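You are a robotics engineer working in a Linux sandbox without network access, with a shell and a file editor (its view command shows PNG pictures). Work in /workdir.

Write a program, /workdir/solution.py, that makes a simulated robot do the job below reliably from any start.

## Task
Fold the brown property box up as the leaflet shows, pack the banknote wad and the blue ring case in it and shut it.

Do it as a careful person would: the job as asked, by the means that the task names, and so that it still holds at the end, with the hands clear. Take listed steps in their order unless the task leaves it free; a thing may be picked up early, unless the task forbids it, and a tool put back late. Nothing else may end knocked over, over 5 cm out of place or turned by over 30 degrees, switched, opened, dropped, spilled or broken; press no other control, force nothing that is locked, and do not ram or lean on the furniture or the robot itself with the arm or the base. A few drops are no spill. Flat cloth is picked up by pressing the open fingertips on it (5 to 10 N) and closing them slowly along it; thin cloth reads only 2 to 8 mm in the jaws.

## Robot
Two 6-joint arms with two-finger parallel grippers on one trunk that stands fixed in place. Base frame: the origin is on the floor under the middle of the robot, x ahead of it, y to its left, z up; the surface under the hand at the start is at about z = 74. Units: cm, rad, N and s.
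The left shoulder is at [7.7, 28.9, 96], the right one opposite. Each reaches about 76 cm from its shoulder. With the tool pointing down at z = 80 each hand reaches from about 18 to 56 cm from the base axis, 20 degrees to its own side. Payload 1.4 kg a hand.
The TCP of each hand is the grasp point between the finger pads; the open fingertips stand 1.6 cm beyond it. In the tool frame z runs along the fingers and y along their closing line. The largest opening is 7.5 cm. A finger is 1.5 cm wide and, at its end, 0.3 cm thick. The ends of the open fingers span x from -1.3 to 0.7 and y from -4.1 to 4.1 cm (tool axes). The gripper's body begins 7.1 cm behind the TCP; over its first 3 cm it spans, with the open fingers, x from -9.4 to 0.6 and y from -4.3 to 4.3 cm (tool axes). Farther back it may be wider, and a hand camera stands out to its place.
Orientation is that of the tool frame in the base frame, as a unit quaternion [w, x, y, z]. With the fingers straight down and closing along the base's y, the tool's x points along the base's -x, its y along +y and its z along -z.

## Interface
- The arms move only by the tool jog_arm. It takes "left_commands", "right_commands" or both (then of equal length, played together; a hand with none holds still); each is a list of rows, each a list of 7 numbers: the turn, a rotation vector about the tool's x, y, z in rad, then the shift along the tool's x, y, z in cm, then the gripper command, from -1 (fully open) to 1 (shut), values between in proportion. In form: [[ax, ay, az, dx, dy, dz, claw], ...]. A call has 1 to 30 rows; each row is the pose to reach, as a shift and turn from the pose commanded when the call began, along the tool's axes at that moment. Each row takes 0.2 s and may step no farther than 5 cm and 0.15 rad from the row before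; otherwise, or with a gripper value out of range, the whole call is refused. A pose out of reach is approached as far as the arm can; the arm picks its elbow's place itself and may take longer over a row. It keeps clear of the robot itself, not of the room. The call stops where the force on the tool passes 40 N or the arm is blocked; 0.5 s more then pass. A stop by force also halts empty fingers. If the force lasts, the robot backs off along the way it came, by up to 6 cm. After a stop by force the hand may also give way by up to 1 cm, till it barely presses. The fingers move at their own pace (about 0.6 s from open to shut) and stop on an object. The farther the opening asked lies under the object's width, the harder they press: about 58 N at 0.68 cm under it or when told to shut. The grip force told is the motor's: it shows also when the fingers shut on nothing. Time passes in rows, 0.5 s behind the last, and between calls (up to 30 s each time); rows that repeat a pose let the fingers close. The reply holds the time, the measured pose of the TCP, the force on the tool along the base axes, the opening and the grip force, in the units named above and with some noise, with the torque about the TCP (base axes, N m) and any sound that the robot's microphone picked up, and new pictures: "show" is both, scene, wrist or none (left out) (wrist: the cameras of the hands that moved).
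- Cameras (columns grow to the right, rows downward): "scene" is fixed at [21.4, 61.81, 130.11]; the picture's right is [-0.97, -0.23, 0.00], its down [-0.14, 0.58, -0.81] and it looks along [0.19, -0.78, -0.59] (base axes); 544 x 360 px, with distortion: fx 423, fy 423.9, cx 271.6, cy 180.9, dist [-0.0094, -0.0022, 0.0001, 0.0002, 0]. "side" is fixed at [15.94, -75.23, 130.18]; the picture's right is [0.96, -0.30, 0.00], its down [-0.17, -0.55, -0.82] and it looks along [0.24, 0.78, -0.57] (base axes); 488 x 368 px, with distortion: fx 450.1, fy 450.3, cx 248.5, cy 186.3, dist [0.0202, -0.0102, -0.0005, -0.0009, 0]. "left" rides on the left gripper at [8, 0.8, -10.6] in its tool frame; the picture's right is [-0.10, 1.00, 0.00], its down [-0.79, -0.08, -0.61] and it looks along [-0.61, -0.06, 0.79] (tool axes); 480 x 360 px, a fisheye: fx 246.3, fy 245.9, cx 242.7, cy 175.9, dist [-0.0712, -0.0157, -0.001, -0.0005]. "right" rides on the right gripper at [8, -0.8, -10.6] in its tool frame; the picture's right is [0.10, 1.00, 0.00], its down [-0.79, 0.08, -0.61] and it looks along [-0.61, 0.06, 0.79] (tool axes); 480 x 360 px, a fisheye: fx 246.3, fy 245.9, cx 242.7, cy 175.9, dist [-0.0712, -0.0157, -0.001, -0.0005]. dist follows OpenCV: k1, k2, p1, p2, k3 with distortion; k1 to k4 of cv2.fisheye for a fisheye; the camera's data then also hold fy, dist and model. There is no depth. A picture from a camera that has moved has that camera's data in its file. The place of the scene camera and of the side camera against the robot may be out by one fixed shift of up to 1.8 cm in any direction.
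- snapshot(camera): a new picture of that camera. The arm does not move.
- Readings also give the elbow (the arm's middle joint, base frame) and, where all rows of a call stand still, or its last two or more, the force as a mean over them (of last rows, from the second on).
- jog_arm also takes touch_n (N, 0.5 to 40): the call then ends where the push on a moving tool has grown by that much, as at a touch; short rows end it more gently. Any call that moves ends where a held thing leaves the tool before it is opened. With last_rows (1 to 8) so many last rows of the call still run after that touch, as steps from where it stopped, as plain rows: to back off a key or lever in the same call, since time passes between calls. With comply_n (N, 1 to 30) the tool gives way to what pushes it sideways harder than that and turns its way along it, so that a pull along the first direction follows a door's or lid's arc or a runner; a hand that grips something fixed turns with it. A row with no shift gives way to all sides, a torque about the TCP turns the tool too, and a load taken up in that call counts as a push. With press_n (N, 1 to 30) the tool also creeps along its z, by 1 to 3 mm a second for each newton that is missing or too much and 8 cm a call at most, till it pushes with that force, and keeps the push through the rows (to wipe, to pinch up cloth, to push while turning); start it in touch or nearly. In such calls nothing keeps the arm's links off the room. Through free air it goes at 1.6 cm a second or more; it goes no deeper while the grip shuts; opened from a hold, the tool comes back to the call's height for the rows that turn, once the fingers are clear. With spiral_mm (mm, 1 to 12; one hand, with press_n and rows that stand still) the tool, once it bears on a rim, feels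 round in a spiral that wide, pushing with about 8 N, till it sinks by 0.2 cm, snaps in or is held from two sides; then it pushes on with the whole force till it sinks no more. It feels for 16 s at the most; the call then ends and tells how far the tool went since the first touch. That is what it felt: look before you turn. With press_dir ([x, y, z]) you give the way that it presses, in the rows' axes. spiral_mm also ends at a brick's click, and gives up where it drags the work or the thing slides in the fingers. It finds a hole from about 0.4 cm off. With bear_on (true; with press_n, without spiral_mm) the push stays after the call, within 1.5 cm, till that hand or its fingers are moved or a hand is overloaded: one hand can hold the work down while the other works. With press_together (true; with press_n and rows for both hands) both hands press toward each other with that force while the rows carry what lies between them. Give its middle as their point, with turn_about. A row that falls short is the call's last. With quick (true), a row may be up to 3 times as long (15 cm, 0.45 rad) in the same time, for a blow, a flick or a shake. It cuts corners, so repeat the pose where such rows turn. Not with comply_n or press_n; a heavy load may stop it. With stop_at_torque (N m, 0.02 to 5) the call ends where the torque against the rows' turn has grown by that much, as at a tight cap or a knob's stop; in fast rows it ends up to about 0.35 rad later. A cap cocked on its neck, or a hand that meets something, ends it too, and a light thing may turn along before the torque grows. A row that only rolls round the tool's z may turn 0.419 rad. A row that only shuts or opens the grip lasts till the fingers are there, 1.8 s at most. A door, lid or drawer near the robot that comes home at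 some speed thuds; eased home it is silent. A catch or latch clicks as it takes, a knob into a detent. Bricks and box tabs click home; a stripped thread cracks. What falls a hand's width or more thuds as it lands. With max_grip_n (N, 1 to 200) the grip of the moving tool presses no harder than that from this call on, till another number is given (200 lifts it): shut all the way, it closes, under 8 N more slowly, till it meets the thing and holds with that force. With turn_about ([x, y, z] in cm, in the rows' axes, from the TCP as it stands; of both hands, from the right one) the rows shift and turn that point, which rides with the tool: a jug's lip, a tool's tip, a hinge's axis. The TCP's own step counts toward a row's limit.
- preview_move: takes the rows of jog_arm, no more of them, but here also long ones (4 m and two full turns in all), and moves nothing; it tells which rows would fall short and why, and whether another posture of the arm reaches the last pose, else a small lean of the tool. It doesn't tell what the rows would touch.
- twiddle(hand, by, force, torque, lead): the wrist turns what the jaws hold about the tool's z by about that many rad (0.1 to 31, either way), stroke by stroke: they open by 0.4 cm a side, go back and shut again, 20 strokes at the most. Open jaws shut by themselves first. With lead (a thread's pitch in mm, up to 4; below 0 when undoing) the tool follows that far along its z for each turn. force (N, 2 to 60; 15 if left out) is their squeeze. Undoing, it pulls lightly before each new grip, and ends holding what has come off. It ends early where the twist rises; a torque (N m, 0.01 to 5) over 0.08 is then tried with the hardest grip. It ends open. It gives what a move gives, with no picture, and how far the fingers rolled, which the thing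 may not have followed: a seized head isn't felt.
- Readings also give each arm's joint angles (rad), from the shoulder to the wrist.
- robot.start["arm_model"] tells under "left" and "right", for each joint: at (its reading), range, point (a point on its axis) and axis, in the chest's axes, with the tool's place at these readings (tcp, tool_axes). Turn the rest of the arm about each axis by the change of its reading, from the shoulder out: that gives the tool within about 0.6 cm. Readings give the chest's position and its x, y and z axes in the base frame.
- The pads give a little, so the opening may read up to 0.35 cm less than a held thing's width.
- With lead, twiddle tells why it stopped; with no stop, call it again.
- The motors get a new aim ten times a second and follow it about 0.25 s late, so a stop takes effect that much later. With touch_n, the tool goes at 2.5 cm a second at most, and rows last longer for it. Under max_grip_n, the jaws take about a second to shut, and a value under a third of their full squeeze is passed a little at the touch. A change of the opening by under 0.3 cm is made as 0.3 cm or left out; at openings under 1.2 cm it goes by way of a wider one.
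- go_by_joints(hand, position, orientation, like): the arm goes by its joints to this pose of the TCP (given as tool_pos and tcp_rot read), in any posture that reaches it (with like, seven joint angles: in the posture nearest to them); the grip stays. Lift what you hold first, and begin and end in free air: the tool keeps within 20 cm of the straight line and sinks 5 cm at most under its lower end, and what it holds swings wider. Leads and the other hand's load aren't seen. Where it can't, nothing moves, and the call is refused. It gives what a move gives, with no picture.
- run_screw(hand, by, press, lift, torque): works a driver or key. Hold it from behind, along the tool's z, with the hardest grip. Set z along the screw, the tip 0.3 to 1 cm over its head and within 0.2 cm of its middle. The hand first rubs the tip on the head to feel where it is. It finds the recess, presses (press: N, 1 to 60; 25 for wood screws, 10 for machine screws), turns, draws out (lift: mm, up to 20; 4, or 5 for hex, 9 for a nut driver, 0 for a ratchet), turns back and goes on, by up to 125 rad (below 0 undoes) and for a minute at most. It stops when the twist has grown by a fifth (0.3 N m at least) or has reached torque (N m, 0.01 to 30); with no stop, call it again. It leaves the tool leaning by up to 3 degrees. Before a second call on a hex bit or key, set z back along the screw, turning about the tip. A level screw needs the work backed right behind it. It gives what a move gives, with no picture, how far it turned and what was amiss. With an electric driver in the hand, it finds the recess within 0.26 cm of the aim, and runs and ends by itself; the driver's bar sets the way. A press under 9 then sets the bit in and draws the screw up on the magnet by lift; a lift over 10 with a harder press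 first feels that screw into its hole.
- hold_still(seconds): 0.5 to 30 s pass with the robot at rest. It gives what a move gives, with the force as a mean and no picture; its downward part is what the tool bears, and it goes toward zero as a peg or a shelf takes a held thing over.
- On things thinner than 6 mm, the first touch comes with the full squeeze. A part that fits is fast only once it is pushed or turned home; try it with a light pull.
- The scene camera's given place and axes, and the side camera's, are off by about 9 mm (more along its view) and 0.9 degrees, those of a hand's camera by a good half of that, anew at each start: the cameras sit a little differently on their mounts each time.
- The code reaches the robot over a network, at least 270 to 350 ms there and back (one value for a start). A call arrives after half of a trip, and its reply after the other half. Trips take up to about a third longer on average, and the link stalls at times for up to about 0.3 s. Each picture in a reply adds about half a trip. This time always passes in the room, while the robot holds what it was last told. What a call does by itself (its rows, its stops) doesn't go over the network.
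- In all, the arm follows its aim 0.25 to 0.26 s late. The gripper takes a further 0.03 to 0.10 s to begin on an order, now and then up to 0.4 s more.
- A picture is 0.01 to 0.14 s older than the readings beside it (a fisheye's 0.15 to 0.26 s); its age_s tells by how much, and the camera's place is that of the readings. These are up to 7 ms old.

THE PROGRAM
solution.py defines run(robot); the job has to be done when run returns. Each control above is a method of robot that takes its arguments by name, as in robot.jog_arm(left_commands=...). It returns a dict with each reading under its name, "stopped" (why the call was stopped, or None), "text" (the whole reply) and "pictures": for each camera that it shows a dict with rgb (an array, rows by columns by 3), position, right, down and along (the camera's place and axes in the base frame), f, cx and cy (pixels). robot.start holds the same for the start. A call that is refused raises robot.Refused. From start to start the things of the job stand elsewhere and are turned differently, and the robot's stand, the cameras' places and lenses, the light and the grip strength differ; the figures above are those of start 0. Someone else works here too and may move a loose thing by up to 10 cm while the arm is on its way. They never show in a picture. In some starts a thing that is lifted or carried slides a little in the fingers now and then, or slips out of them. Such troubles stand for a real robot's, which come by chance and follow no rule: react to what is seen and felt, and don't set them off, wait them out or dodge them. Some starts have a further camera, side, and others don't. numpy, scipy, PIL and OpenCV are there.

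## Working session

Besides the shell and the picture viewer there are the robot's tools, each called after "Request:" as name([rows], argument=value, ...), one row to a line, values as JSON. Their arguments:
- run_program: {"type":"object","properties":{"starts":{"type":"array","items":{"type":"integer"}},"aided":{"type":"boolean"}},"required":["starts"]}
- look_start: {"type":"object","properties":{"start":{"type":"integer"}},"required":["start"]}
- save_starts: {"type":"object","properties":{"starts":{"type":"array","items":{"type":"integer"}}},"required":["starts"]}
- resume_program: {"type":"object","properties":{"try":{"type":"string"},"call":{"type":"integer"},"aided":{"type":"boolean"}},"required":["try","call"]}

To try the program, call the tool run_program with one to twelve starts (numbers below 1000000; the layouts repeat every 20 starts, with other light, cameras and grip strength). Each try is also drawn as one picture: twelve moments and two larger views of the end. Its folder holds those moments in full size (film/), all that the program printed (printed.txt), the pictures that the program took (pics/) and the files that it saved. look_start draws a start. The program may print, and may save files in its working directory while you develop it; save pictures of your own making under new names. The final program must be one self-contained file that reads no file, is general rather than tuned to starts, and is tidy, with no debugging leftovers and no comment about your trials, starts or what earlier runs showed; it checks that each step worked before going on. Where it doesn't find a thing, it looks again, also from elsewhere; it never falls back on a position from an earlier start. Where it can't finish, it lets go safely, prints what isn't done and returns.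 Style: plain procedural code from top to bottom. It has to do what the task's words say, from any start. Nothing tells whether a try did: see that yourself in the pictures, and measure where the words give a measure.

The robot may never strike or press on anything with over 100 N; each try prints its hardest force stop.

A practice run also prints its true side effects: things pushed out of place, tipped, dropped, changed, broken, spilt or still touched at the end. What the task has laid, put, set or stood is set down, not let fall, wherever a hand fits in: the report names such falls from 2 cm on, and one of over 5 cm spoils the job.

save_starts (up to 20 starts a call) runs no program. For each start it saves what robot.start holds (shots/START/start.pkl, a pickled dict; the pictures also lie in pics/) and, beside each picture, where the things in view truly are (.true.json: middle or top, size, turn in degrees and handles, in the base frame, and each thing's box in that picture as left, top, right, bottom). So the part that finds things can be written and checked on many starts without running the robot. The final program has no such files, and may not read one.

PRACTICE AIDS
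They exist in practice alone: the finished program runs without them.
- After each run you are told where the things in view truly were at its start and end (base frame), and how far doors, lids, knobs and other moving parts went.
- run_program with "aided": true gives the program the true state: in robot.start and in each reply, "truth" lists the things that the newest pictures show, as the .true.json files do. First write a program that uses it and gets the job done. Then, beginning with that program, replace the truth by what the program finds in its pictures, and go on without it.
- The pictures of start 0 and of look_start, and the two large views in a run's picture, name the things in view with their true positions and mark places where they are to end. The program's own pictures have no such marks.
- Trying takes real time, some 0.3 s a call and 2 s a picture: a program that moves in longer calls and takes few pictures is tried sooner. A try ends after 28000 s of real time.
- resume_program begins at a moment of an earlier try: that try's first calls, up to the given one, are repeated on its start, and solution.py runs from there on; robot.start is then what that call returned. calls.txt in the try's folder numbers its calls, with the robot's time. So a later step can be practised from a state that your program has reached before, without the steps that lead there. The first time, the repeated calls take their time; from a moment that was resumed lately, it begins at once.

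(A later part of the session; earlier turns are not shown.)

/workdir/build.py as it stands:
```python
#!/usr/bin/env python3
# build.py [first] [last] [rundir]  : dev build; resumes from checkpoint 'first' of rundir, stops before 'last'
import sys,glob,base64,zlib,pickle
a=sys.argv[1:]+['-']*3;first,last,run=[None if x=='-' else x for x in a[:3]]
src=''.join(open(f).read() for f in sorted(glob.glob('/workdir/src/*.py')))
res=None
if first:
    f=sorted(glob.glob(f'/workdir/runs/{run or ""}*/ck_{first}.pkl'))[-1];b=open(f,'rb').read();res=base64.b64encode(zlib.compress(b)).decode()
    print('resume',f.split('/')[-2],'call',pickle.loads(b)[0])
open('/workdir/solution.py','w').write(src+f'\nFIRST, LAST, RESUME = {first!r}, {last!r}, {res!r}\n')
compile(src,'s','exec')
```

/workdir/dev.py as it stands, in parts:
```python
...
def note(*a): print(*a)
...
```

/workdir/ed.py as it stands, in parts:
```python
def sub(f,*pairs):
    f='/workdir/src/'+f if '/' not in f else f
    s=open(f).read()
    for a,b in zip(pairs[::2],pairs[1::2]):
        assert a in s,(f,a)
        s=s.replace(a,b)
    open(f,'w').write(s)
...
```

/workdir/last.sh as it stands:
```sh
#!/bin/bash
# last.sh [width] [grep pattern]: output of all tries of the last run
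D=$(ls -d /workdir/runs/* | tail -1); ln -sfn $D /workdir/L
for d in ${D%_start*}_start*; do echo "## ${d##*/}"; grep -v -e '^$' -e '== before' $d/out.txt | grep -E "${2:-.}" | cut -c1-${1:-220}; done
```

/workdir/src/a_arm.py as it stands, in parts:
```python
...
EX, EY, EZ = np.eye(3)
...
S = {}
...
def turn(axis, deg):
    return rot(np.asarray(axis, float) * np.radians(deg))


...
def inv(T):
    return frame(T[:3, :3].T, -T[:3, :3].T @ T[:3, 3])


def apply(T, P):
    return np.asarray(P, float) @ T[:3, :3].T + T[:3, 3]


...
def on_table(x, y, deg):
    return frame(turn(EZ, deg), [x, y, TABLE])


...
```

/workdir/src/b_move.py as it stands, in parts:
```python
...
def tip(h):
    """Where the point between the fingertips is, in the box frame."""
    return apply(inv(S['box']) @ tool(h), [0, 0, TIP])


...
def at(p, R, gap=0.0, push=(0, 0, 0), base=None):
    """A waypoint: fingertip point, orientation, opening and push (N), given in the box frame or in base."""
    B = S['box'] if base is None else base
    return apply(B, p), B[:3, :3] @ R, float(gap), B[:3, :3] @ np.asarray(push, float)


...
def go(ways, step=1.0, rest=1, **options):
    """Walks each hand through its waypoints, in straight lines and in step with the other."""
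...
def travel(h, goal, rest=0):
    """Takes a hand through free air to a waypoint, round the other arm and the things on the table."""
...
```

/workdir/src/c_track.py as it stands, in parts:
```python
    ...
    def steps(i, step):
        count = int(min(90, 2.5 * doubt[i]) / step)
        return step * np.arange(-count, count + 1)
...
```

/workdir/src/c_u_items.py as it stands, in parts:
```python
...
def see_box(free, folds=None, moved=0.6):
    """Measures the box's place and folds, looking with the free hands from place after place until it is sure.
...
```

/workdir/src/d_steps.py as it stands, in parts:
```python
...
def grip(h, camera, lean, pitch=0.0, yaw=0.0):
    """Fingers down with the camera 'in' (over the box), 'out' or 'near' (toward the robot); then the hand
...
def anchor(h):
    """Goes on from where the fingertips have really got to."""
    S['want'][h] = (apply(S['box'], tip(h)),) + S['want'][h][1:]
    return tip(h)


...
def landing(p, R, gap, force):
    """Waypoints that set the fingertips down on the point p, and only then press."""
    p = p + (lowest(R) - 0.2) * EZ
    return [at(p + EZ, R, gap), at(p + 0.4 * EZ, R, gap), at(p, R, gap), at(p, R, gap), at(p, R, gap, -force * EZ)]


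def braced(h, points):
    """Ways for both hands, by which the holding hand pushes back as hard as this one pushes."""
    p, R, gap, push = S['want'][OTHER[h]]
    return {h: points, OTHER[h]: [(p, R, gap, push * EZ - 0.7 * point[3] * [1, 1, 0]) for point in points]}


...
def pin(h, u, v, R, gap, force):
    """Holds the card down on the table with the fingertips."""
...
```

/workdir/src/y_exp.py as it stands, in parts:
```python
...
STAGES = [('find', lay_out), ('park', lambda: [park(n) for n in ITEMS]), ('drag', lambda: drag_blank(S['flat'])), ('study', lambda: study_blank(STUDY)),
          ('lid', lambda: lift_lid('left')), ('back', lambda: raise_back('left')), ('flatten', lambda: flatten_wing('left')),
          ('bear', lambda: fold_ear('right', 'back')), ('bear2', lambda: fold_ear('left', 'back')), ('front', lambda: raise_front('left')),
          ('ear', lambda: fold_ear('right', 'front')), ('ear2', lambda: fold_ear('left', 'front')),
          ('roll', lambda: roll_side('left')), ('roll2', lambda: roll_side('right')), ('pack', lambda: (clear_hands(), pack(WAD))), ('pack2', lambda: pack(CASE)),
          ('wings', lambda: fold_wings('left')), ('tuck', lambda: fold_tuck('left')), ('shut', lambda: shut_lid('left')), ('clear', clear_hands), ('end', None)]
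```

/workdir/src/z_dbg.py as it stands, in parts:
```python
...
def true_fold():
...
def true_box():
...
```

```bash
cd /workdir && cat src/c_see.py
```

```text
# ---------------------------------------------------------------- the box

CARD = 0.15
DEEP, WIDE, HIGH = 4.86, 8.58, 5.0  # half depth, half width and height of the box
EAR, WING = 8.35, 7.8  # v of the creases of the ears and the lid's wings
LID = 9.47


def both_halves(half):
    return half + [(u, -v) for u, v in half[::-1] if v]


def list_panels():
    """name: (parent, point on the crease, its axis, outline), all on the flat blank."""
    panels = {
        'floor': (None, (DEEP, 0), EY, both_halves([(-DEEP, WIDE), (DEEP, WIDE)])),
        'front': ('floor', (-DEEP, 0), EY, both_halves([(-8.8, 0), (-9.1, 0.7), (-9.86, 1), (-9.86, EAR), (-DEEP, EAR)])),
        'back': ('floor', (DEEP, 0), -EY, both_halves([(DEEP, EAR), (9.86, EAR)])),
        'lid': ('back', (9.86, 0), -EY, both_halves([(9.86, WING), (19.33, WING)])),
        'tuck': ('lid', (19.33, 0), -EY, both_halves([(19.33, 7.35), (22.2, 7.35), (22.9, 7.15), (23.6, 6.5), (23.85, 5.7)]))}
    ear = [(5.1, EAR), (5.1, 12.4), (5.5, 12.8), (8.1, 12.8), (9.65, 10.2), (9.65, EAR)]
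    wing = [(10.1, WING), (10.2, 8.5), (10.9, 9.75), (12.4, 11.05), (14.1, 12.0), (17.38, 12.0), (18.93, WING)]
    for h in HANDS:
        s = SIDE[h]
        for name, parent, v, outline in [
                ('outer', 'floor', WIDE, [(-4.9, WIDE), (-4.9, 13.58), (4.9, 13.58), (4.9, WIDE)]),
                ('top', h + ' outer', 13.58, [(-4.62, 13.58), (-4.62, 14.05), (4.62, 14.05), (4.62, 13.58)]),
                ('inner', h + ' top', 14.05, [(-4.62, 14.05), (-4.33, 18.85), (4.33, 18.85), (4.62, 14.05)]),
                ('front ear', 'front', EAR, [(-u, v) for u, v in ear[::-1]]),
                ('back ear', 'back', EAR, ear),
                ('wing', 'lid', WING, wing)]:
            panels[f'{h} {name}'] = (parent, (0, s * v), s * EX, [(a, s * b) for a, b in outline[::int(s)]])
    return {name: (parent, np.r_[point, CARD], axis, np.c_[outline, np.full(len(outline), CARD / 2)])
            for name, (parent, point, axis, outline) in panels.items()}


PANELS = list_panels()


def panel_poses(fold):
    poses = {None: np.eye(4)}
    for name, (parent, point, axis, _) in PANELS.items():
        poses[name] = poses[parent] @ hinge(point, axis, np.radians(fold[name]))
    return poses


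def rim(outline, spacing=0.4):
    """Points along a closed outline that runs clockwise, and the way it runs there."""
    points, ways = [], []
    for a, b in zip(outline, np.roll(outline, -1, 0)):
        length = np.linalg.norm(b - a)
        if length > 1:
            for s in np.linspace(0.3, length - 0.3, int(length / spacing)):
                points.append(a + s * (b - a) / length)
                ways.append((b - a) / length)
    return np.array(points).reshape(-1, 3), np.array(ways).reshape(-1, 3)


def blank_rim():
    """The rim of the flat blank, where bare table lies beside it."""
    outlines = [panel[3] for panel in PANELS.values()]
    points, ways = (np.vstack(part) for part in zip(*map(rim, outlines)))
    free = [all(cv2.pointPolygonTest(o[:, :2].astype(np.float32), (u, v), False) < 0 for o in outlines)
            for u, v, _ in points + 0.5 * np.cross(EZ, ways)]
    return points[free] + CARD / 2 * EZ, ways[free]


BLANK_RIM = blank_rim()


# ---------------------------------------------------------------- pictures

def given_pose(picture):
    axes = np.array([picture['right'], picture['down'], picture['along']]).T
    return frame(Rotation.from_matrix(axes).as_matrix(), picture['position'])


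def camera_pose(view, error=None, slip=None):
    name = view['name']
    slip = nudge((slip or S['slip'])[name])
    if name not in HANDS:
        return view['given'] @ slip
    return true_pose(name, view['joints'][name], error) @ S['mount'][name] @ slip


def project(view, T, P):
    """Pixels of the points P in a camera at T; far off the picture for points it cannot see."""
    x, y, z = np.moveaxis((np.asarray(P, float) - T[:3, 3]) @ T[:3, :3], -1, 0)
    k = view['dist']
    r = np.hypot(x, y) + 1e-12
    angle = np.arctan2(r, z)
    if view['fisheye']:
        t2 = np.minimum(angle, 1.25) ** 2
        d = angle * (1 + t2 * (k[0] + t2 * (k[1] + t2 * (k[2] + t2 * k[3]))))
    else:
        d = np.tan(np.minimum(angle, 1.4))
        r2 = np.minimum(d * d, 1.0)
        d = d * (1 + r2 * (k[0] + r2 * (k[1] + r2 * k[4])))
    return np.stack([d * x / r, d * y / r], -1) * view['focal'] + view['centre']


def sample(image, pixels, order=1):
    return map_coordinates(image, [pixels[..., 1], pixels[..., 0]], order=order)


def make_view(name, picture):
    """A picture with its lens, the robot's posture, its hue (higher on card than on wood) and where that is warm."""
    rgb = cv2.GaussianBlur(np.asarray(picture['rgb'], np.float32), (0, 0), 0.7)
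    red, green, blue = np.moveaxis(rgb, -1, 0)
    warm = (red - blue > 25) & (red - blue > 0.17 * red)
    return dict(name=name, given=given_pose(picture), fisheye=picture.get('model') == 'fisheye',
                dist=np.r_[picture.get('dist', []), np.zeros(5)], centre=np.array([picture['cx'], picture['cy']]),
                focal=np.array([picture['f'], picture.get('fy', picture['f'])]),
                joints={h: joints(h) for h in HANDS}, gaps={h: gap_of(h) for h in HANDS}, rgb=rgb,
                hue=(green - blue / 2) / (np.abs(red - blue / 2) + 3), warm=cv2.erode(warm.astype(np.uint8), np.ones((3, 3))))


def look(*names):
    return [make_view(name, S['robot'].snapshot(camera=name)['pictures'][name]) for name in names]


def unhidden(view):
    """1 where neither hand nor arm can be in the picture."""
    T = camera_pose(view)
    mask = np.ones(view['hue'].shape, np.uint8)
    for h in HANDS:
        pose, points = true_pose(h, view['joints'][h]), apply(stand(h, S['error'][h]), chain(h, view['joints'][h])[2])
        pieces = [apply(pose, piece) for piece in hand_pieces(h, view['gaps'][h])]
        if h == view['name']:
            pieces = pieces[:-2]
        else:
            ball = corners(*[(-3.2, 3.2)] * 3)
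            pieces += [np.vstack([a + ball, b + ball]) for a, b in zip(points[1:4], points[2:5])]
            pieces.append(apply(pose, corners((-1, 8), (-1, 1), (-15, -12))))
        for piece in pieces:
            pixels = project(view, T, piece)
            if ((piece - T[:3, 3]) @ T[:3, 2]).min() > 0.5:
                cv2.fillConvexPoly(mask, cv2.convexHull(pixels.round().astype(np.int32)), 0)
    return cv2.erode(mask, np.ones((7, 7)))


def plan_view(view, image, origin, size, pitch, z=TABLE):
    """The image laid on a level plane; rows run along y, columns along x."""
    x, y = np.meshgrid(origin[0] + pitch * np.arange(size[0]), origin[1] + pitch * np.arange(size[1]))
    pixels = project(view, camera_pose(view), np.stack([x, y, np.full(x.shape, z)], -1))
    return cv2.remap(image.astype(np.float32), pixels.astype(np.float32), None, cv2.INTER_LINEAR)


# ---------------------------------------------------------------- the flat blank, which also calibrates the arms

AREA = ((0.0, -70.0), (200, 280), 0.5)  # origin, size and pitch of the map on which things are sought
SURVEY = [(30, 20, 5, 0), (37, 22, 30, 5), (37, 34, 25, -15), (34, 13, 20, 0)]  # x, y, pitch and yaw of the hands


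def card_map(view):
    """On the table's plane: up to 1 where the picture shows card, down to -1 where it shows wood."""
    valid = plan_view(view, view['warm'] * unhidden(view), *AREA) > 0.99
    hue = plan_view(view, view['hue'], *AREA)
    valid &= hue > 0.4
    if valid.sum() < 500:
        return np.zeros_like(hue)
    return (np.clip((hue - np.percentile(hue[valid], 45) - 0.07) / 0.05, -1, 1) * valid).astype(np.float32)


def match_blank(card, angles, near=None):
    """The place (x, y, degrees) at which the blank's shape fits the map best, and how well (up to 1)."""
    (x0, y0), _, pitch = AREA
    best = (-np.inf, None)
    for angle in angles:
        shape = np.zeros((121, 121), np.uint8)
        for panel in PANELS.values():
            cv2.fillPoly(shape, [((panel[3] @ turn(EZ, angle).T)[:, :2] / pitch + 60).round().astype(np.int32)], 1)
        ring = cv2.dilate(shape, cv2.getStructuringElement(cv2.MORPH_ELLIPSE, (15, 15))) - shape
        score = cv2.filter2D(card, -1, (shape / shape.sum() - ring / ring.sum()) / 2, borderType=cv2.BORDER_CONSTANT)
        y, x = np.indices(score.shape) * pitch + np.array([y0, x0])[:, None, None]
        if near is not None:
            score[np.hypot(x - near[0], y - near[1]) > 12] = -np.inf
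        k = np.unravel_index(score.argmax(), score.shape)
        if score[k] > best[0]:
            best = (score[k], np.array([x[k], y[k], angle]))
    return best


def rim_edges(view, T, usable, span):
    """For the rim's points: the nearby step from card to wood, the normal in the picture, whether one is found."""
    points, ways = BLANK_RIM
    pixels = project(view, T, points)
    along = unit(project(view, T, points + 0.01 * ways) - pixels)
    normals = np.c_[along[:, 1], -along[:, 0]]
    steps = np.arange(-span - 2, span + 2.1, 0.5)
    lines = pixels[:, None] + steps[None, :, None] * normals[:, None]
    hue = sample(view['hue'], lines)
    drop = (hue[:, :-4] - hue[:, 4:]) * sample(usable, lines, 0)[:, 2:-2]
    i, k = np.arange(len(points)), drop[:, 1:-1].argmax(1) + 1
    before, peak, after = drop[i, k - 1], drop[i, k], drop[i, k + 1]
    found = (peak > 0.03) & (before > 0) & (after > 0) & (hue[i, k + 4] > 0.35)
    shift = steps[k + 2] + 0.25 * np.clip((after - before) / (2 * peak - before - after + 1e-9), -1, 1)
    return pixels + shift[:, None] * normals, normals, found


def fit_blank(view, T, spans):
    """The camera's pose in the blank's frame, with its weights, or None where the rim is not seen well."""
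    red, _, blue = np.moveaxis(view['rgb'], -1, 0)
    usable = cv2.erode(((red > 35) & (red > blue + 10)).astype(np.uint8), np.ones((5, 5))) * unhidden(view)
    for span in spans:
        edges, normals, found = rim_edges(view, T, usable, span)
        if found.sum() < 60:
            return None

        def misfit(x):
            off = ((project(view, T @ nudge(x), BLANK_RIM[0][found]) - edges[found]) * normals[found]).sum(1)
            return np.r_[off, 0.1 * x]
        fit = least_squares(misfit, np.zeros(6), loss='cauchy', f_scale=span / 5, max_nfev=20)
        T = T @ nudge(fit.x)
    close = np.abs(fit.fun[:-6]) < 1.0
    if close.sum() < 60 or close.mean() < 0.7:
        return None
    spread = 1.5 * np.linalg.inv(fit.jac.T @ fit.jac) + np.diag([0.1] * 3 + [0.05] * 3) ** 2
    return T, np.linalg.cholesky(np.linalg.inv(spread)).T


def note_fingertips(view):
    """Finds the open fingertips, dark against the brightest background that the hand's camera has had."""
    h = view['name']
    bright = S['bright'][h] = np.maximum(S['bright'].get(h, 0), view['rgb'][..., 0])
    S['tips'][h] = []
    for s in (1, -1):
        point = np.array([0.6, s * 3.9, 1.52])
        x, y = project(view, S['mount'][h], point).round().astype(int)
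        patch = cv2.resize(bright[y - 28:y + 28, x - 28:x + 28], None, fx=4, fy=4, interpolation=cv2.INTER_LINEAR)
        dark, light = np.percentile(patch, [2, 70])
        count, labels = cv2.connectedComponents((patch < (dark + light) / 2).astype(np.uint8))
        rows, columns = np.nonzero(labels == np.bincount(labels[-1], minlength=2)[1:].argmax() + 1)
        if count > 1 and dark < 0.65 * light and rows.min() > 8 and np.ptp(columns[rows < rows.min() + 20]) < 48:
            apex = np.array([columns[rows < rows.min() + 6].mean(), rows.min()])
            S['tips'][h].append((point, (apex + 0.5) / 4 - 0.5 + [x - 28, y - 28]))


def calibrate():
    """Fits the arms' errors, the cameras' mounts and the blank's places to all the views of the flat blank."""
    names = list(S['slip'])
    lens = {view['name']: view for view in S['views']}
    spread = np.concatenate([[0.5, 0.6, 0.7, 2.5, 2.5, 2.5, 0.5, 0.5, 0.3, 1, 1, 0.5]] * 2
                            + [[0.35] * 6 if name in HANDS else [0.7] * 3 + [1.2] * 3 for name in names])

    def unpack(x):
        errors, slips, places = np.split(x, [24, len(spread)])
        return dict(zip(HANDS, errors.reshape(2, 12))), dict(zip(names, slips.reshape(-1, 6))), list(places.reshape(-1, 3))

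    def misfit(x):
        error, slip, places = unpack(x)
        parts = [0.7 * x[:len(spread)] / spread]
        for view in S['views']:
            D = inv(on_table(*places[view['place']]) @ view['fit']) @ camera_pose(view, error, slip)
            parts.append(view['weights'] @ np.r_[np.degrees(cv2.Rodrigues(D[:3, :3])[0][:, 0]), D[:3, 3]])
        for h in sorted(set(S['tips']) & set(lens)):
            parts += [(project(lens[h], S['mount'][h] @ nudge(slip[h]), point) - pixel) / 0.7 for point, pixel in S['tips'][h]]
        return np.concatenate(parts)
    x = np.concatenate([S['error'][h] for h in HANDS] + [S['slip'][name] for name in names] + S['places'])
    fit = least_squares(misfit, x, loss='soft_l1', f_scale=2, max_nfev=20, ftol=1e-3)
    postures = {h: posture(h, S['want'][h], joints(h))[0] for h in HANDS}
    S['error'], S['slip'], S['places'] = unpack(fit.x)
    S['box'] = on_table(*S['places'][-1])
    for h in HANDS:
        S['want'][h] = waypoint(true_pose(h, postures[h]), S['want'][h][2])
    note('calibrate', len(S['views']), np.sqrt(np.mean(fit.fun ** 2)), S['places'][-1], {h: len(t) for h, t in S['tips'].items()})


def add_view(view, tolerance=2.0):
    """Fits the flat blank in a view and keeps the result for calibrate(). Farther off than the tolerance, it has moved."""
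    place = S['places'][-1]
    spans = np.maximum(3, (1.0 if view['name'] in HANDS else 0.5) * np.array([24, 16, 10, 6, 4, 3]))
    if view['name'] in HANDS and view['gaps'][view['name']] > OPEN - 0.1:
        note_fingertips(view)
    fit = tolerance <= 2 and fit_blank(view, inv(on_table(*place)) @ camera_pose(view), spans)
    if not fit:
        rough = match_blank(card_map(view), place[2] + np.arange(-36, 37, 3), place)[1]
        fit = fit_blank(view, inv(on_table(*rough)) @ camera_pose(view), spans)
    if not fit:
        return False
    seen = camera_pose(view) @ inv(fit[0])
    if abs(seen[2, 3] - TABLE) > tolerance + 1:
        return False
    if np.linalg.norm(place_of(inv(seen) @ on_table(*place)) * [1, 1, 0.25]) > tolerance:
        note('BLANK MOVED', place, place_of(seen))
        S['places'].append(place_of(seen))
        S['box'] = on_table(*place_of(seen))
    kept = {key: value for key, value in view.items() if key not in ('rgb', 'hue', 'warm')}
    S['views'].append(dict(kept, fit=fit[0], weights=fit[1], place=len(S['places']) - 1))
    return True


def find_blank():
    """Looks over the table from several places until the blank is found. Gives the views."""
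    views = [make_view(name, picture) for name, picture in S['now']['pictures'].items()] + survey(0)
    for k in range(1, len(SURVEY)):
        views += survey(k)
        cards = np.array([card_map(view) for view in views])
        score, place = match_blank(cards.sum(0) / np.maximum((cards != 0).sum(0), 1).astype(np.float32), range(-180, 180, 5))
        note('blank', score, place)
        S['places'], S['views'] = [place], []
        if score > 0.3 and sum([add_view(view, 9) for view in views]) >= 3:
            calibrate()
            return views
    raise Failed('the flat box was not found')


def study_blank(poses):
    """Views the flat blank from several poses of each hand and calibrates on them."""
    for h in HANDS:
        mirror = np.array([1, SIDE[h], 1])
        travel(OTHER[h], home(OTHER[h]))
        for p, z, x in poses:
            point = at(p * mirror, aim(z * mirror, x * mirror), OPEN, base=frame(p=S['box'][:3, 3]))
            if roomy(h, point):
                travel(h, point, rest=2)
                seen = add_view(look(h)[0])
                if not seen: note('study failed', h, p)
    calibrate()


def obstacles():
    """Points on the box as it stands."""
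    poses = panel_poses(S['fold'])
    return np.vstack([apply(S['box'] @ poses[name], np.vstack([outline, rim(outline, 1.5)[0], outline.mean(0)]))
                      for name, (_, _, _, outline) in PANELS.items()])


def survey(k):
    """Pictures of the table from all cameras, with the hands at the k-th place to look from."""
    x, y, pitch, yaw = SURVEY[k]
    points = {h: at([x, SIDE[h] * y, TABLE + 22], grip(h, 'near', 0, pitch, yaw), OPEN, base=np.eye(4)) for h in HANDS}
    if 'leaflet' in S:
        for h in HANDS:
            travel(h, points[h], rest=2)
    else:
        swing({h: [points[h]] for h in HANDS}, rest=2)
    return look(*S['slip'])
```

```bash
cd /workdir && cat src/c_track.py; cat ed.py; cat dry.py dry_stubs.py; cat runs/066*/out.txt | cut -c1-400; grep pry runs/065_start2/out.txt | cut -c1-200
```

```text
# ---------------------------------------------------------------- fitting things to the edges in pictures

BINS = 8  # directions of edges that are told apart
VIEWS = [(0.45, -0.6, -0.65), (0.25, -0.4, -0.9), (0.3, -0.85, -0.45)]  # ways in which the left hand looks at the box


def make_shape(outlines, build):
    """A thing of flat faces. Its edge points are weights of its corners, which build(angles) gives."""
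    flat = np.vstack(outlines)
    eye = np.eye(len(flat))
    faces = np.split(np.arange(len(flat)), np.cumsum([len(outline) for outline in outlines])[:-1])
    rows = [(eye[a] + (i + 0.5) / count * (eye[b] - eye[a]), eye[b] - eye[a], k)
            for k, face in enumerate(faces) for a, b in zip(face, np.roll(face, -1))
            for count in [int(np.linalg.norm(flat[b] - flat[a]) / 0.5)] for i in range(count)]
    points, ways, owners = map(np.array, zip(*rows))
    return dict(build=build, faces=faces, points=points, ways=ways, owners=owners, seams=np.zeros(len(rows), bool))


def pruned(shape, keep):
    return dict(shape, **{key: shape[key][keep] for key in ('points', 'ways', 'owners', 'seams')})


def box_corners(angles):
    poses = panel_poses(dict(zip(PANELS, angles)))
    return np.vstack([apply(poses[name], panel[3]) for name, panel in PANELS.items()])


def box_shape():
    """Each crease is kept once, as a seam of the panel that turns about it."""
    panels = list(PANELS.values())
    shape = make_shape([panel[3] for panel in panels], box_corners)
    flat = box_corners(np.zeros(len(panels)))
    keep = np.ones(len(shape['owners']), bool)
    for i, (point, way) in enumerate(zip(shape['points'] @ flat, unit(shape['ways'] @ flat))):
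        beside = (point + 0.1 * np.cross(EZ, way))[:2]
        for k, panel in enumerate(panels):
            if cv2.pointPolygonTest(panel[3][:, :2].astype(np.float32), tuple(beside), False) > 0:
                shape['seams'][i], keep[i] = True, k < shape['owners'][i]
    hulls = [face[cv2.convexHull(flat[face, :2].astype(np.float32), returnPoints=False)[:, 0]] for face in shape['faces']]
    return pruned(dict(shape, faces=hulls), keep)


def block_shape(length, width, height):
    """A block on the table, less its corners, which may be rounded."""
    block = corners((-length / 2, length / 2), (-width / 2, width / 2), (0, height))
    outlines = [block[face] for face in ([1, 3, 7, 5], [0, 1, 3, 2], [4, 5, 7, 6], [0, 1, 5, 4], [2, 3, 7, 6])]
    shape = make_shape(outlines, lambda angles: np.vstack(outlines))
    return pruned(shape, cdist((shape['points'] @ np.vstack(outlines))[:, :2], block[:, :2]).min(1) > 0.5)


BOX = box_shape()


def trace_edges(view):
    """Adds to a view, for each direction, the nearest edge to every pixel and a reward for lying close to it."""
    shades = np.log(view['rgb'] + 25)
    slopes = np.array([cv2.Sobel(shades, cv2.CV_32F, *order) for order in ((1, 0), (0, 1))]) * 1000 / 8
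    dx, dy = np.take_along_axis(slopes, np.hypot(*slopes).argmax(-1)[None, ..., None], -1)[..., 0]
    free = unhidden(view)
    edges = cv2.Canny(dx.astype(np.int16), dy.astype(np.int16), 22, 40, L2gradient=True) * free > 0
    direction = np.arctan2(dx, -dy)
    reach = 4.0 if view['name'] in HANDS else 2.0
    rewards, nearest = [], []
    for k in range(BINS):
        distance, index = distance_transform_edt(~edges | (np.abs(np.sin(direction - k * np.pi / BINS)) > 0.33), return_indices=True)
        close = np.exp(-0.5 * (distance / reach) ** 2).astype(np.float32)
        rewards.append((close - 0.8 * cv2.blur(close, (41, 41)) - 0.15) * free)
        nearest.append(index[::-1].transpose(1, 2, 0))
    return dict(view, free=free, rewards=np.array(rewards), nearest=np.array(nearest), pose=camera_pose(view))


def cells(view, pixels):
    """Rows and columns of pixels, and whether they lie on the picture."""
    rounded = pixels.round().astype(int)
    kept = np.clip(rounded, 0, np.array(view['free'].shape[::-1]) - 1)
    return kept[..., 1], kept[..., 0], (kept == rounded).all(-1)


def placed(shape, state):
    """A thing's corners. Its state is x, y and turn on the table, then its angles."""
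    return apply(on_table(*state[:3]), shape['build'](state[3:]))


def sight(view, T, shape, state):
    """The edge points that a camera at T sees: their numbers, pixels, normals and direction bins."""
    rays = placed(shape, state) - T[:3, 3]
    points = shape['points'] @ rays
    seen = ~shape['seams'] | (np.abs(state.take(3 + shape['owners'], mode='clip')) > 40)
    for face in shape['faces']:
        sides = np.cross(rays[face], rays[np.roll(face, -1)])
        normal = unit(sides.sum(0))
        facing = np.sign(rays[face[0]] @ normal)
        seen &= (facing * points @ sides.T < 0).any(1) | (facing * (points - rays[face[0]]) @ normal < 0.12)
    pixels = project(view, T, points + T[:3, 3])
    rows, columns, inside = cells(view, pixels)
    seen = np.flatnonzero(seen & inside & (view['free'][rows, columns] > 0) & (unit(points) @ T[:3, 2] > 0.5))
    along = unit(project(view, T, points[seen] + T[:3, 3] + 0.001 * shape['ways'][seen] @ rays) - pixels[seen])
    bins = np.round(np.arctan2(along[:, 1], along[:, 0]) * BINS / np.pi).astype(int) % BINS
    return seen, pixels[seen], along[:, ::-1] * [1, -1], bins


def rewards(views, shape, state, shifts):
    """How well a thing lies on the edges of the views, for each shift of it."""
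    total = np.zeros(len(shifts))
    for view in views:
        seen, _, _, bins = sight(view, view['pose'], shape, state)
        points = shape['points'][seen] @ placed(shape, state)
        rows, columns, inside = cells(view, project(view, view['pose'], points + shifts[:, None]))
        total += (view['rewards'][bins, rows, columns] * inside).sum(1)
    return total


def search(views, shape, guess, doubt):
    """Tries places round the guess, and each doubtful angle in turn."""
    state = guess.copy()

    def steps(i, step):
        count = int(min(90, 2.5 * doubt[i]) / step)
        return step * np.arange(-count, count + 1)
    shifts = corners(steps(0, 0.4), steps(1, 0.4), (0,))
    doubtful = 3 + np.flatnonzero(doubt[3:] > 4)
    for i in [2, *doubtful] * (2 if len(doubtful) else 1):
        tries = []
        for change in steps(i, 2.5 if shape is BOX else 7.5):
            trial = np.r_[guess[:2], state[2:]] if i == 2 else state.copy()
            trial[i] = guess[i] + change
            moves = shifts if i == 2 else np.zeros((1, 3))
            scores = rewards(views, shape, trial, moves) - (change / doubt[i]) ** 2 - ((moves / doubt[0]) ** 2).sum(1)
            trial[:2] += moves[scores.argmax(), :2]
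            tries.append((scores.max(), trial))
        state = max(tries, key=lambda option: option[0])[1]
    return state


def fit_shape(views, shape, guess, doubt):
    """The state that fits the views best, how sure each part of it is, and the share of edges found."""
    count = len(guess)
    x = np.r_[search(views, shape, guess, doubt), np.zeros(6 * len(views))]
    prior = np.r_[guess, np.zeros(6 * len(views))]
    trust = np.diag(np.r_[doubt, ([0.2] * 3 + [0.08] * 3) * len(views)] ** -2.0)

    def cameras(x):
        return [view['pose'] @ nudge(slip) for view, slip in zip(views, x[count:].reshape(-1, 6))]
    for scale in (4, 3, 2, 1.5, 1.5):
        pairs = []
        for view, T in zip(views, cameras(x)):
            seen, pixels, normals, bins = sight(view, T, shape, x[:count])
            rows, columns, _ = cells(view, pixels)
            pairs.append((shape['points'][seen], view['nearest'][bins, rows, columns], normals))

        def offsets(x):
            block = placed(shape, x[:count])
            return np.vstack([project(view, T, points @ block) - edges for view, T, (points, edges, _) in zip(views, cameras(x), pairs)])
        normals, off = np.vstack([pair[2] for pair in pairs]), offsets(x)
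        J = np.array([((offsets(x + 0.01 * e) - off) * normals).sum(1) / 0.01 for e in np.eye(len(x))])
        distance = np.linalg.norm(off, axis=1)
        weighted = J * 0.15 / (1 + (distance / (1.5 * scale)) ** 2) ** 2
        spread = np.linalg.inv(weighted @ J.T + trust)
        x = x - spread @ (weighted @ (off * normals).sum(1) + trust @ (x - prior))
    return x[:count], np.sqrt(np.diag(spread))[:count], (distance < 2.5).sum() / (len(distance) + 10)


def sub(f,*pairs):
    f='/workdir/src/'+f if '/' not in f else f
    s=open(f).read()
    for a,b in zip(pairs[::2],pairs[1::2]):
        assert a in s,(f,a)
        s=s.replace(a,b)
    open(f,'w').write(s)
def func(f,text):
    """replace (or append) top-level functions"""
    import re
    f='/workdir/src/'+f if '/' not in f else f
    s=open(f).read()
    for blk in re.split(r'\n(?=def )','\n'+text.strip())[1:]:
        name=re.match(r'def (\w+)',blk)[1]
        m=re.search(r'^def '+name+r'\(.*?(?=^[^\s)]|\Z)',s,re.S|re.M)
        s=s[:m.start()]+blk.rstrip()+'\n\n\n'+s[m.end():] if m else s.rstrip()+'\n\n\n'+blk.rstrip()+'\n\n\n'
    open(f,'w').write(s)
#!/usr/bin/env python3
# kinematic dry run of src/*.py: dry.py start[,start..] [laststage]   (ALL=1 lists every move)
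import sys,collections,glob,pickle,os,builtins
def one(start,last):
    G={'__name__':'sol','FIRST':None,'LAST':last,'RESUME':None};exec(compile(''.join(open(f).read() for f in sorted(glob.glob('/workdir/src/*.py'))),'solution.py','exec'),G);np=G['np'];S=G['S']
    worst={};rows=[0,0]
    def play(paths,**k):
        plans={h:G['commands'](h,p) for h,p in paths.items()}
        q={h:G['joints'](h) for h in G['HANDS']}
        f=sys._getframe(1);tr=[];rows[0]+=1;rows[1]+=len(next(iter(paths.values())))
        while f.f_code.co_name!='run':
            if f.f_code.co_name not in('go','swing','<lambda>','<listcomp>'): tr.append(f'{f.f_code.co_name}:{f.f_lineno}')
            f=f.f_back
        qc={h:G['ik'](h,S['cmd'][h],q[h])[0] for h in q}
        if 'leaflet' in S: things,sur=G['obstacles'](),G['surroundings']()
        for i,row in enumerate(zip(*paths.values())):
            for h,pt in zip(paths,row):
                q[h],room=G['posture'](h,pt,q[h]);o=G['OTHER'][h]
                qc[h]=G['ik'](h,plans[h][i][0],qc[h])[0]
                if 'leaflet' not in S or i%2 and i<len(paths[h])-1: continue
                c=np.r_[room*10,G['clearances'](h,q[h],pt[2],[G['apply'](G['true_pose'](o,q[o]),G['hand_points'](o,S['want'][o][2])),things[np.linalg.norm(things-pt[0],axis=1)>5],sur],G['balls'](o,q[o]))]
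                c[[1,2,4]]=np.minimum(c[[1,2,4]],G['clearances'](h,qc[h],pt[2],[G['apply'](G['true_pose'](o,qc[o]),G['hand_points'](o,S['want'][o][2]))],G['balls'](o,qc[o]))[[0,1,3]])
                if tr[0].split(':')[0] in('pick','put_aside','set_down','pack'): c[6]=9
                if not tr[0].startswith('travel'): c[5]=9
                key=h[0]+' '+'<'.join(tr[:3] if tr[0].startswith('travel') else tr[:2]);worst[key]=np.minimum(worst.get(key,c),c)
        for h in paths:
            S['want'][h]=paths[h][-1];S['cmd'][h]=plans[h][-1][0];S['way'][h]=np.zeros(6);S['torque'][h]=np.zeros(6)
            j=np.zeros(7);j[G['LIVE']]=q[h];S['now'][h+'_joint angles']=j;S['now'][h+'_finger_gap']=paths[h][-1][2]
        S['heard']='click'
    G['play']=play;G['checkpoint']=lambda n:None
    exec(open('/workdir/dry_stubs.py').read(),G)
    class R: Refused=KeyError;hold_still=lambda **k:dict(S['now'],text='',pictures={})
    R.start=pickle.load(open(f'/workdir/shots/{start}/start.pkl','rb'))
    os.chdir('/tmp');G['run'](R);out=f'== {start} moves,rows {rows}\n'
    for k,c in worst.items():
        if os.environ.get('ALL') or c[0]<.3 or c[1]<0.8 or c[2]<0.8 or c[3]<-0.7 or c[4]<0.6 or c[5]<0.3 or c[6]<0.8: out+=f'{k} {c.round(1)}\n'
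    return out+G['OUT'].getvalue()[-600:]
if __name__=='__main__':
    import multiprocessing as mp
    print('room*10,arm,slab,table,hand,box,things')
    for o in mp.Pool(2).starmap(one,[(int(s),(sys.argv[2:]+[None])[0]) for s in sys.argv[1].split(',')]): print(o.strip())
import os
_note=note
def note(*a):
    if a[0] in os.environ.get('N','tight route').split(','): _note(*a)
def rep(*a): pass
def look(*a): return []
def trace_edges(v,_f=trace_edges): return v and _f(v)
def felt(h): return np.array([0,-5.*SIDE[h],0])
_av,_fb,_fi,_fs,_cal=add_view,find_blank,find_item,fit_shape,calibrate
def add_view(v,t=2): return (_av(v,t) or True) if v else True
def plan_places(_f=plan_places):
    global look,fit_item,find_item,fit_shape,calibrate
    _f()
    look=lambda *a:[None]
    fit_item=lambda v,n,p:S['items'][n]
    find_item=lambda *a:None
    fit_shape=lambda v,s,g,d:(g,0*g,1)
    def calibrate(): S['box']=on_table(*S['places'][-1])
def study_blank(p,_f=study_blank):
    global look
    look=lambda *a:[None];_f(p)
def judge(v,g,d,s,sp,q): return s,q
def holds(h,w): return True
[84] == before lid
[91] see q0.88  err [ 0.06 -0.05  0.18] 
[104] A z0 0.07: -3/-3/4=-0.0 2/-20/-1=-0.0 5/-24/5=0.1 8/-27/8=0.3 9/-17/12=0.9 10/-24/12=0.5 12/-20/41=5.5 14/-24/82=10.7 OK
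[119] B p20 l3 z0 0.11: -3/-7/-6=-0.0 3/-29/2=0.1 3/-24/3=0.1 3/-19/-9=0.1 3/-17/-6=1.1 3/-21/12=1.8 3/-27/13=2.6 9/-330/103=0.9 x
[121]   flat 0.0
swing:354 < travel:449 < trace:1739 < trials:1772 Failed('the left hand cannot reach [52. 13. 76.]')
[121] cpu 1.5
[98] pry [-0.17  0.24  0.08] [-0.09 -3.51  2.84] [-0.06  0.3   0.61] box [35.7, 0.8, 74.1] y-1 t0 
[105] pry [-0.05  0.16  0.13] [-0.05 -3.59  2.9 ] [-0.07  0.36  1.21] 
[112] pry [-0.19  0.19  0.03] [ 0.07 -3.3   2.91] [-0.1  -0.3   0.21] 
[119] pry [-0.24  0.19  0.08] [-0.11 -3.59  2.8 ] [-0.02  0.32  0.96] 
[126] pry [0.12 0.17 0.07] [-0.07 -3.48  2.87] [-0.42  0.43  1.41] 
[133] pry [-0.01  0.13  0.16] [-0.13 -3.56  2.78] [-0.02  0.3   1.  ] 
[140] pry [-0.06  0.24  0.1 ] [-0.01 -3.43  2.83] [-0.05  0.02  0.54] 
[147] pry [-0.07  0.23  0.03] [-0.05 -3.51  2.91] [-0.36  0.46  1.45] box [35.7, 0.8, 74.1] y-2 t0 
[154] pry [-0.13  0.21  0.06] [-0.05 -3.58  2.91] [0.21 0.05 0.38] 
[161] pry [-0.16  0.18  0.03] [ 0.03 -3.36  2.95] [ 0.04 -0.18  0.39] 
expect:1179 < pry_wing:1417 < lift_lid:1431 < <lambda>:1730 Failed('the left wing crease stands at 3 degrees')
```

```bash
cd /workdir && cat > src/y_trial.py <<'E'
def trial(Rf, steps, gap=0, off=np.zeros(3), edge=np.array([15.7, 12, 0]), name='left wing', step=0.15):
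    """Rf(lean); steps: (lean, wing angle, N, extra lift); off: contact point in the tool frame relative to the tip"""
    h, inward = 'left', -EY
    edge = apply(inv(S['box']) @ on_table(*true_box() + S['gauge']), edge)
    R = Rf(steps[0][0]); outside = edge - 1.1 * inward - R @ off * [1, 1, 0]
    travel(h, at(outside + 2.5 * EZ, R, gap))
    go({h: landing(outside - (R @ off * EZ if gap else 0), R, gap, 3)})
    p = anchor(h)
    go({h: [at(p, R, gap, -EZ), at(p + 0.8 * inward, R, gap, 2 * inward - EZ)]}, step=0.3)
    go(braced(h, [at(anchor(h), R, gap, 3 * inward - 2 * EZ)]))
    go(braced(h, [at(anchor(h), R, gap, steps[0][2] * inward - 2 * EZ)]))
    c = anchor(h) + R @ off
    way = []
    for lean, a, N, lift in steps:
        Q = turn(EX, a); R = Rf(lean)
        way.append(at(c + 4.2 * (Q @ EY - EY) - R @ off, R, gap, Q @ [0, -N, 0.16 * a] + lift * EZ))
    go({h: way}, step=step)
    a = true_fold().get(name, -1)
    if a > 3:
        go({h: way[::-1]}, step=0.4)
    go(braced(h, [at(tip(h), R, gap), at(edge - 2 * inward + 2.5 * EZ - R @ off, R, gap)]))
    if true_fold().get(name, 0) > 0.3:
        R = grip(h, 'near', 0, 20); p = edge + inward; r = true_fold().get(name)
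        go({h: [at(p + 2.5 * EZ, R)] + landing(p, R, 0, 8) + [at(p, R), at(p + 2.5 * EZ, R)]})
        return f'{a:.0f}({r:.1f}>{true_fold().get(name):.1f})'
    return f'{a:.0f}'


def trials():
    h = 'left'
    pin('right', 14.5, 3, grip('right', 'out', 40, 10), 6, 18)
    see_box([h])
    near = lambda lean: grip(h, 'near', lean, 20)
    inn = lambda lean: grip(h, 'in', lean, 20)
    side = np.array([0, -0.28, 0]); straight = np.array([0.6, 0, 0])
    up = lambda l0, l1, N: [(l0, 0, N, -2), (l0, 0.3, N, -0.5), ((l0 + l1) / 2, 3, N, 0), (l1, 7, N, 0)]
    roll = lambda N: [(-3, 0, N, -2), (2, .3, N, -1.3), (5, .6, N, -.9), (8, 1, N, -.5), (10, 4, N, -.3), (12, 7, N, 0)]
    for tag, args in [('A6', (near, roll(6), 0, side)), ('A10', (near, roll(10), 0, side)), ('A3', (near, roll(3.5), 0, side)),
                      ('F3', (near, up(3, 3, 6), 7, np.array([0, 3.5, 0]))),
                      ('E-2', (inn, up(-2, -2, 6), 0, straight)), ('E-4+2', (inn, up(-4, 2, 6), 0, straight)), ('E-2N10', (inn, up(-2, -2, 10), 0, straight)), ('E-2N3', (inn, up(-2, -2, 3.5), 0, straight))]:
        try:
            note(tag, *[trial(*args) for _ in range(4)])
        except Failed as e:
            note(tag, e)


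STAGES[4:4] = [('lid', trials), ('end', None)]
E
./build.py lid end 065_start2
```

```text
resume 065_start2 call 84
```

Request:
resume_program(try="065_start2", call=84, aided=true)

```text
start 2: the program ran to its end; ended at 759 s after 263 calls; force stops 0; side effects: property box lid is still touched; picture: runs/067_start2/film.png
truly, at the start (base frame, cm): brown property box middle [42.1, -11.2, 74.1], turned -115.0 degrees; banknote wad middle [58.1, 13.2, 74.9], turned 170.0 degrees; brown property box inside top [42.5, -11.4, 74.2], turned -115.0 degrees; blue ring case middle [55.9, -44.2, 75.2], turned 71.0 degrees; brown property box right inner wall middle [35.2, -26.2, 74.1], turned to -0.0 degrees (shut 90.0, open 0.0); brown property box right wall top middle [36.3, -23.8, 74.1], turned to -0.0 degrees (shut 90.0, open 0.0); brown property box right outer wall middle [37.5, -21.3, 74.1], turned to -0.0 degrees (shut 90.0, open 0.0); brown property box right front ear middle [31.2, -17.7, 74.1], turned to -0.0 degrees (shut 90.0, open 0.0); brown property box right back ear middle [44.3, -23.7, 74.1], turned to 0.0 degrees (shut 90.0, open 0.0)
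truly, at the end (base frame, cm): brown property box middle [35.6, 0.8, 74.1], turned -92.0 degrees; banknote wad middle [44.6, 40.0, 74.9], turned 136.0 degrees; brown property box inside top [36.0, 0.8, 74.2], turned -92.0 degrees; blue ring case middle [55.9, -44.2, 75.2], turned 71.0 degrees; brown property box lid middle [50.2, 0.4, 74.1], turned to 0.1 degrees (shut 90.0, open 0.0); brown property box right lid wing middle [50.0, -9.2, 74.1], turned to 0.2 degrees (shut 90.0, open 0.0); brown property box left lid wing middle [50.7, 9.9, 74.1], turned to 0.2 degrees (shut 90.0, open 0.0); brown property box back wall middle [43.0, 0.6, 74.1], turned to -0.0 degrees (shut 90.0, open 0.0); brown property box tuck flap middle [57.1, 0.1, 74.1], turned to 0.0 degrees (shut 90.0, open 0.0); brown property box left back ear middle [43.2, 11.0, 74.1], turned to 0.1 degrees (shut 90.0, open 0.0); brown property box right back ear middle [42.5, -9.8, 74.1], turned to 0.2 degrees (shut 90.0, open 0.0); brown property box left wall top middle [36.1, 14.7, 74.1], turned to 0.1 degrees (shut 90.0, open 0.0); brown property box left inner wall middle [36.2, 17.3, 74.1], turned to -0.0 degrees (shut 90.0, open 0.0); brown property box left outer wall middle [36.0, 11.9, 74.1], turned to -0.0 degrees (shut 90.0, open 0.0); brown property box right outer wall middle [35.3, -10.3, 74.1], turned to 0.0 degrees (shut 90.0, open 0.0); brown property box right wall top middle [35.2, -13.0, 74.1], turned to 0.1 degrees (shut 90.0, open 0.0)
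truly, parts that move: brown property box right inner wall turns from 90 (shut) to 0 (open) degrees: -0 at the start, -0 to -0 on the way, -0 at the end; brown property box right wall top turns from 90 (shut) to 0 (open) degrees: -0 at the start, -0 to 0.1 on the way, 0.1 at the end; brown property box right outer wall turns from 90 (shut) to 0 (open) degrees: -0 at the start, -0 to -0 on the way, 0 at the end; brown property box right front ear turns from 90 (shut) to 0 (open) degrees: -0 at the start, -0 to -0 on the way, 0 at the end; brown property box right back ear turns from 90 (shut) to 0 (open) degrees: 0 at the start, 0 to 0.2 on the way, 0.2 at the end; brown property box right lid wing turns from 90 (shut) to 0 (open) degrees: 0 at the start, 0 to 0.2 on the way, 0.2 at the end; brown property box back wall turns from 90 (shut) to 0 (open) degrees: -0 at the start, -0 to -0 on the way, -0 at the end; brown property box front wall turns from 90 (shut) to 0 (open) degrees: 0 at the start, 0 to 0 on the way, 0 at the end
```

```bash
cd /workdir && ./last.sh
```

```text
## 067_start2
[91] see q0.91  err [ 0.08 -0.02  0.25] 
[123] A6 3(1.4>0.0) 4 4 3(1.1>0.0)
[155] A10 1(0.8>0.1) 3(1.3>0.0) 2(0.6>0.1) 1(0.8>0.0)
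[187] A3 4 3(1.1>0.1) 4 2(1.1>0.0)
[219] F3 3 3(1.3>0.1) 4 2(1.3>0.0)
[251] E-2 6 3(1.2>0.1) 4 4
[283] E-4+2 3 5 4 4
[315] E-2N10 4 3(1.2>0.1) 3(1.2>0.1) 1(1.1>0.1)
[347] E-2N3 5 2(1.4>0.1) 4 4
[347] after lid box [35.6, 0.8, 74.1] y-2 t0 
[347] cpu 6.43
```

```bash
cd /workdir && python3 - <<'E'
import ed
ed.sub('y_trial.py', '''    a = true_fold().get(name, -1)
    if a > 3:
        go({h: way[::-1]}, step=0.4)
''','''    best = 0
    for more in range(8):
        slipped = (tip(h) + R @ off - c)[1] < -0.7
        if slipped: break
        best = true_fold().get(name, -1)
        if best > 9: break
        a += 2.5; Q = turn(EX, a)
        way.append(at(c + 4.2 * (Q @ EY - EY) - R @ off, R, gap, Q @ [0, -N, 0.16 * a] + 0.2 * (more + 1) * EZ))
        go({h: way[-1:]}, step=step)
    a = f'x{best:.0f}' if slipped else f'OK{more}' if best > 9 else f'lag{best:.0f}'
    if not slipped:
        go({h: way[::-2] + way[:1]}, step=0.4)
''', "f'{a:.0f}({r:.1f}>{true_fold().get(name):.1f})'", "a + (f'({r:.0f}>{true_fold().get(name):.0f})' if r > 2 else '')", "return f'{a:.0f}'", "return a")
E
./build.py lid end 065_start2
```

```text
resume 065_start2 call 84
```

Request:
resume_program(try="065_start2", call=84, aided=true)

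```text
start 2: the program ran to its end; ended at 991 s after 340 calls; force stops 0; side effects: property box lid is still touched; picture: runs/068_start2/film.png
truly, at the start (base frame, cm): brown property box middle [42.1, -11.2, 74.1], turned -115.0 degrees; banknote wad middle [58.1, 13.2, 74.9], turned 170.0 degrees; brown property box inside top [42.5, -11.4, 74.2], turned -115.0 degrees; blue ring case middle [55.9, -44.2, 75.2], turned 71.0 degrees; brown property box right inner wall middle [35.2, -26.2, 74.1], turned to -0.0 degrees (shut 90.0, open 0.0); brown property box right wall top middle [36.3, -23.8, 74.1], turned to -0.0 degrees (shut 90.0, open 0.0); brown property box right outer wall middle [37.5, -21.3, 74.1], turned to -0.0 degrees (shut 90.0, open 0.0); brown property box right front ear middle [31.2, -17.7, 74.1], turned to -0.0 degrees (shut 90.0, open 0.0); brown property box right back ear middle [44.3, -23.7, 74.1], turned to 0.0 degrees (shut 90.0, open 0.0)
truly, at the end (base frame, cm): brown property box middle [35.7, 1.0, 74.1], turned -93.0 degrees; banknote wad middle [44.6, 40.0, 74.9], turned 136.0 degrees; brown property box inside top [36.1, 1.0, 74.2], turned -93.0 degrees; blue ring case middle [55.9, -44.2, 75.2], turned 71.0 degrees; brown property box left lid wing middle [50.8, 9.9, 74.1], turned to 1.6 degrees (shut 90.0, open 0.0); brown property box lid middle [50.3, 0.3, 74.1], turned to 0.1 degrees (shut 90.0, open 0.0); brown property box right lid wing middle [50.0, -9.2, 74.1], turned to 0.2 degrees (shut 90.0, open 0.0); brown property box back wall middle [43.0, 0.7, 74.1], turned to -0.0 degrees (shut 90.0, open 0.0); brown property box tuck flap middle [57.2, 0.0, 74.1], turned to 0.0 degrees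 (shut 90.0, open 0.0); brown property box left back ear middle [43.3, 11.1, 74.1], turned to 0.1 degrees (shut 90.0, open 0.0); brown property box right back ear middle [42.4, -9.7, 74.1], turned to 0.3 degrees (shut 90.0, open 0.0); brown property box left outer wall middle [36.2, 12.1, 74.1], turned to -0.0 degrees (shut 90.0, open 0.0); brown property box left wall top middle [36.3, 14.8, 74.1], turned to 0.1 degrees (shut 90.0, open 0.0); brown property box right outer wall middle [35.2, -10.1, 74.1], turned to 0.0 degrees (shut 90.0, open 0.0); brown property box left inner wall middle [36.4, 17.5, 74.1], turned to -0.0 degrees (shut 90.0, open 0.0); brown property box right wall top middle [35.1, -12.8, 74.1], turned to 0.1 degrees (shut 90.0, open 0.0)
truly, parts that move: brown property box right inner wall turns from 90 (shut) to 0 (open) degrees: -0 at the start, -0 to -0 on the way, -0 at the end; brown property box right wall top turns from 90 (shut) to 0 (open) degrees: -0 at the start, -0 to 0.1 on the way, 0.1 at the end; brown property box right outer wall turns from 90 (shut) to 0 (open) degrees: -0 at the start, -0 to -0 on the way, 0 at the end; brown property box right front ear turns from 90 (shut) to 0 (open) degrees: -0 at the start, -0 to -0 on the way, 0 at the end; brown property box right back ear turns from 90 (shut) to 0 (open) degrees: 0 at the start, 0 to 0.3 on the way, 0.3 at the end; brown property box right lid wing turns from 90 (shut) to 0 (open) degrees: 0 at the start, 0 to 0.2 on the way, 0.2 at the end; brown property box back wall turns from 90 (shut) to 0 (open) degrees: -0 at the start, -0 to -0 on the way, -0 at the end; brown property box front wall turns from 90 (shut) to 0 (open) degrees: 0 at the start, 0 to 0 on the way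, 0 at the end
```

```bash
cd /workdir && ./last.sh
```

```text
## 068_start2
[91] see q0.85  err [ 0.08 -0.09  0.14] 
[133] A6 OK2 x5 OK2 OK2
[176] A10 OK1 OK2 OK2 OK2
[220] A3 OK2 OK2 OK2 OK2
[263] F3 OK2 OK1(3>1) OK2 OK2
[307] E-2 OK2 OK2 OK2 OK2
[343] E-4+2 x3(4>1) x0(4>1) x5(4>1) x6(4>1)
[387] E-2N10 OK2 OK3 OK2 OK1
[424] E-2N3 x6(4>2) OK1 x6(4>2) x6(4>2)
[424] after lid box [35.7, 1.0, 74.1] y-3 t0 LW=1.6
[424] cpu 7.51
```

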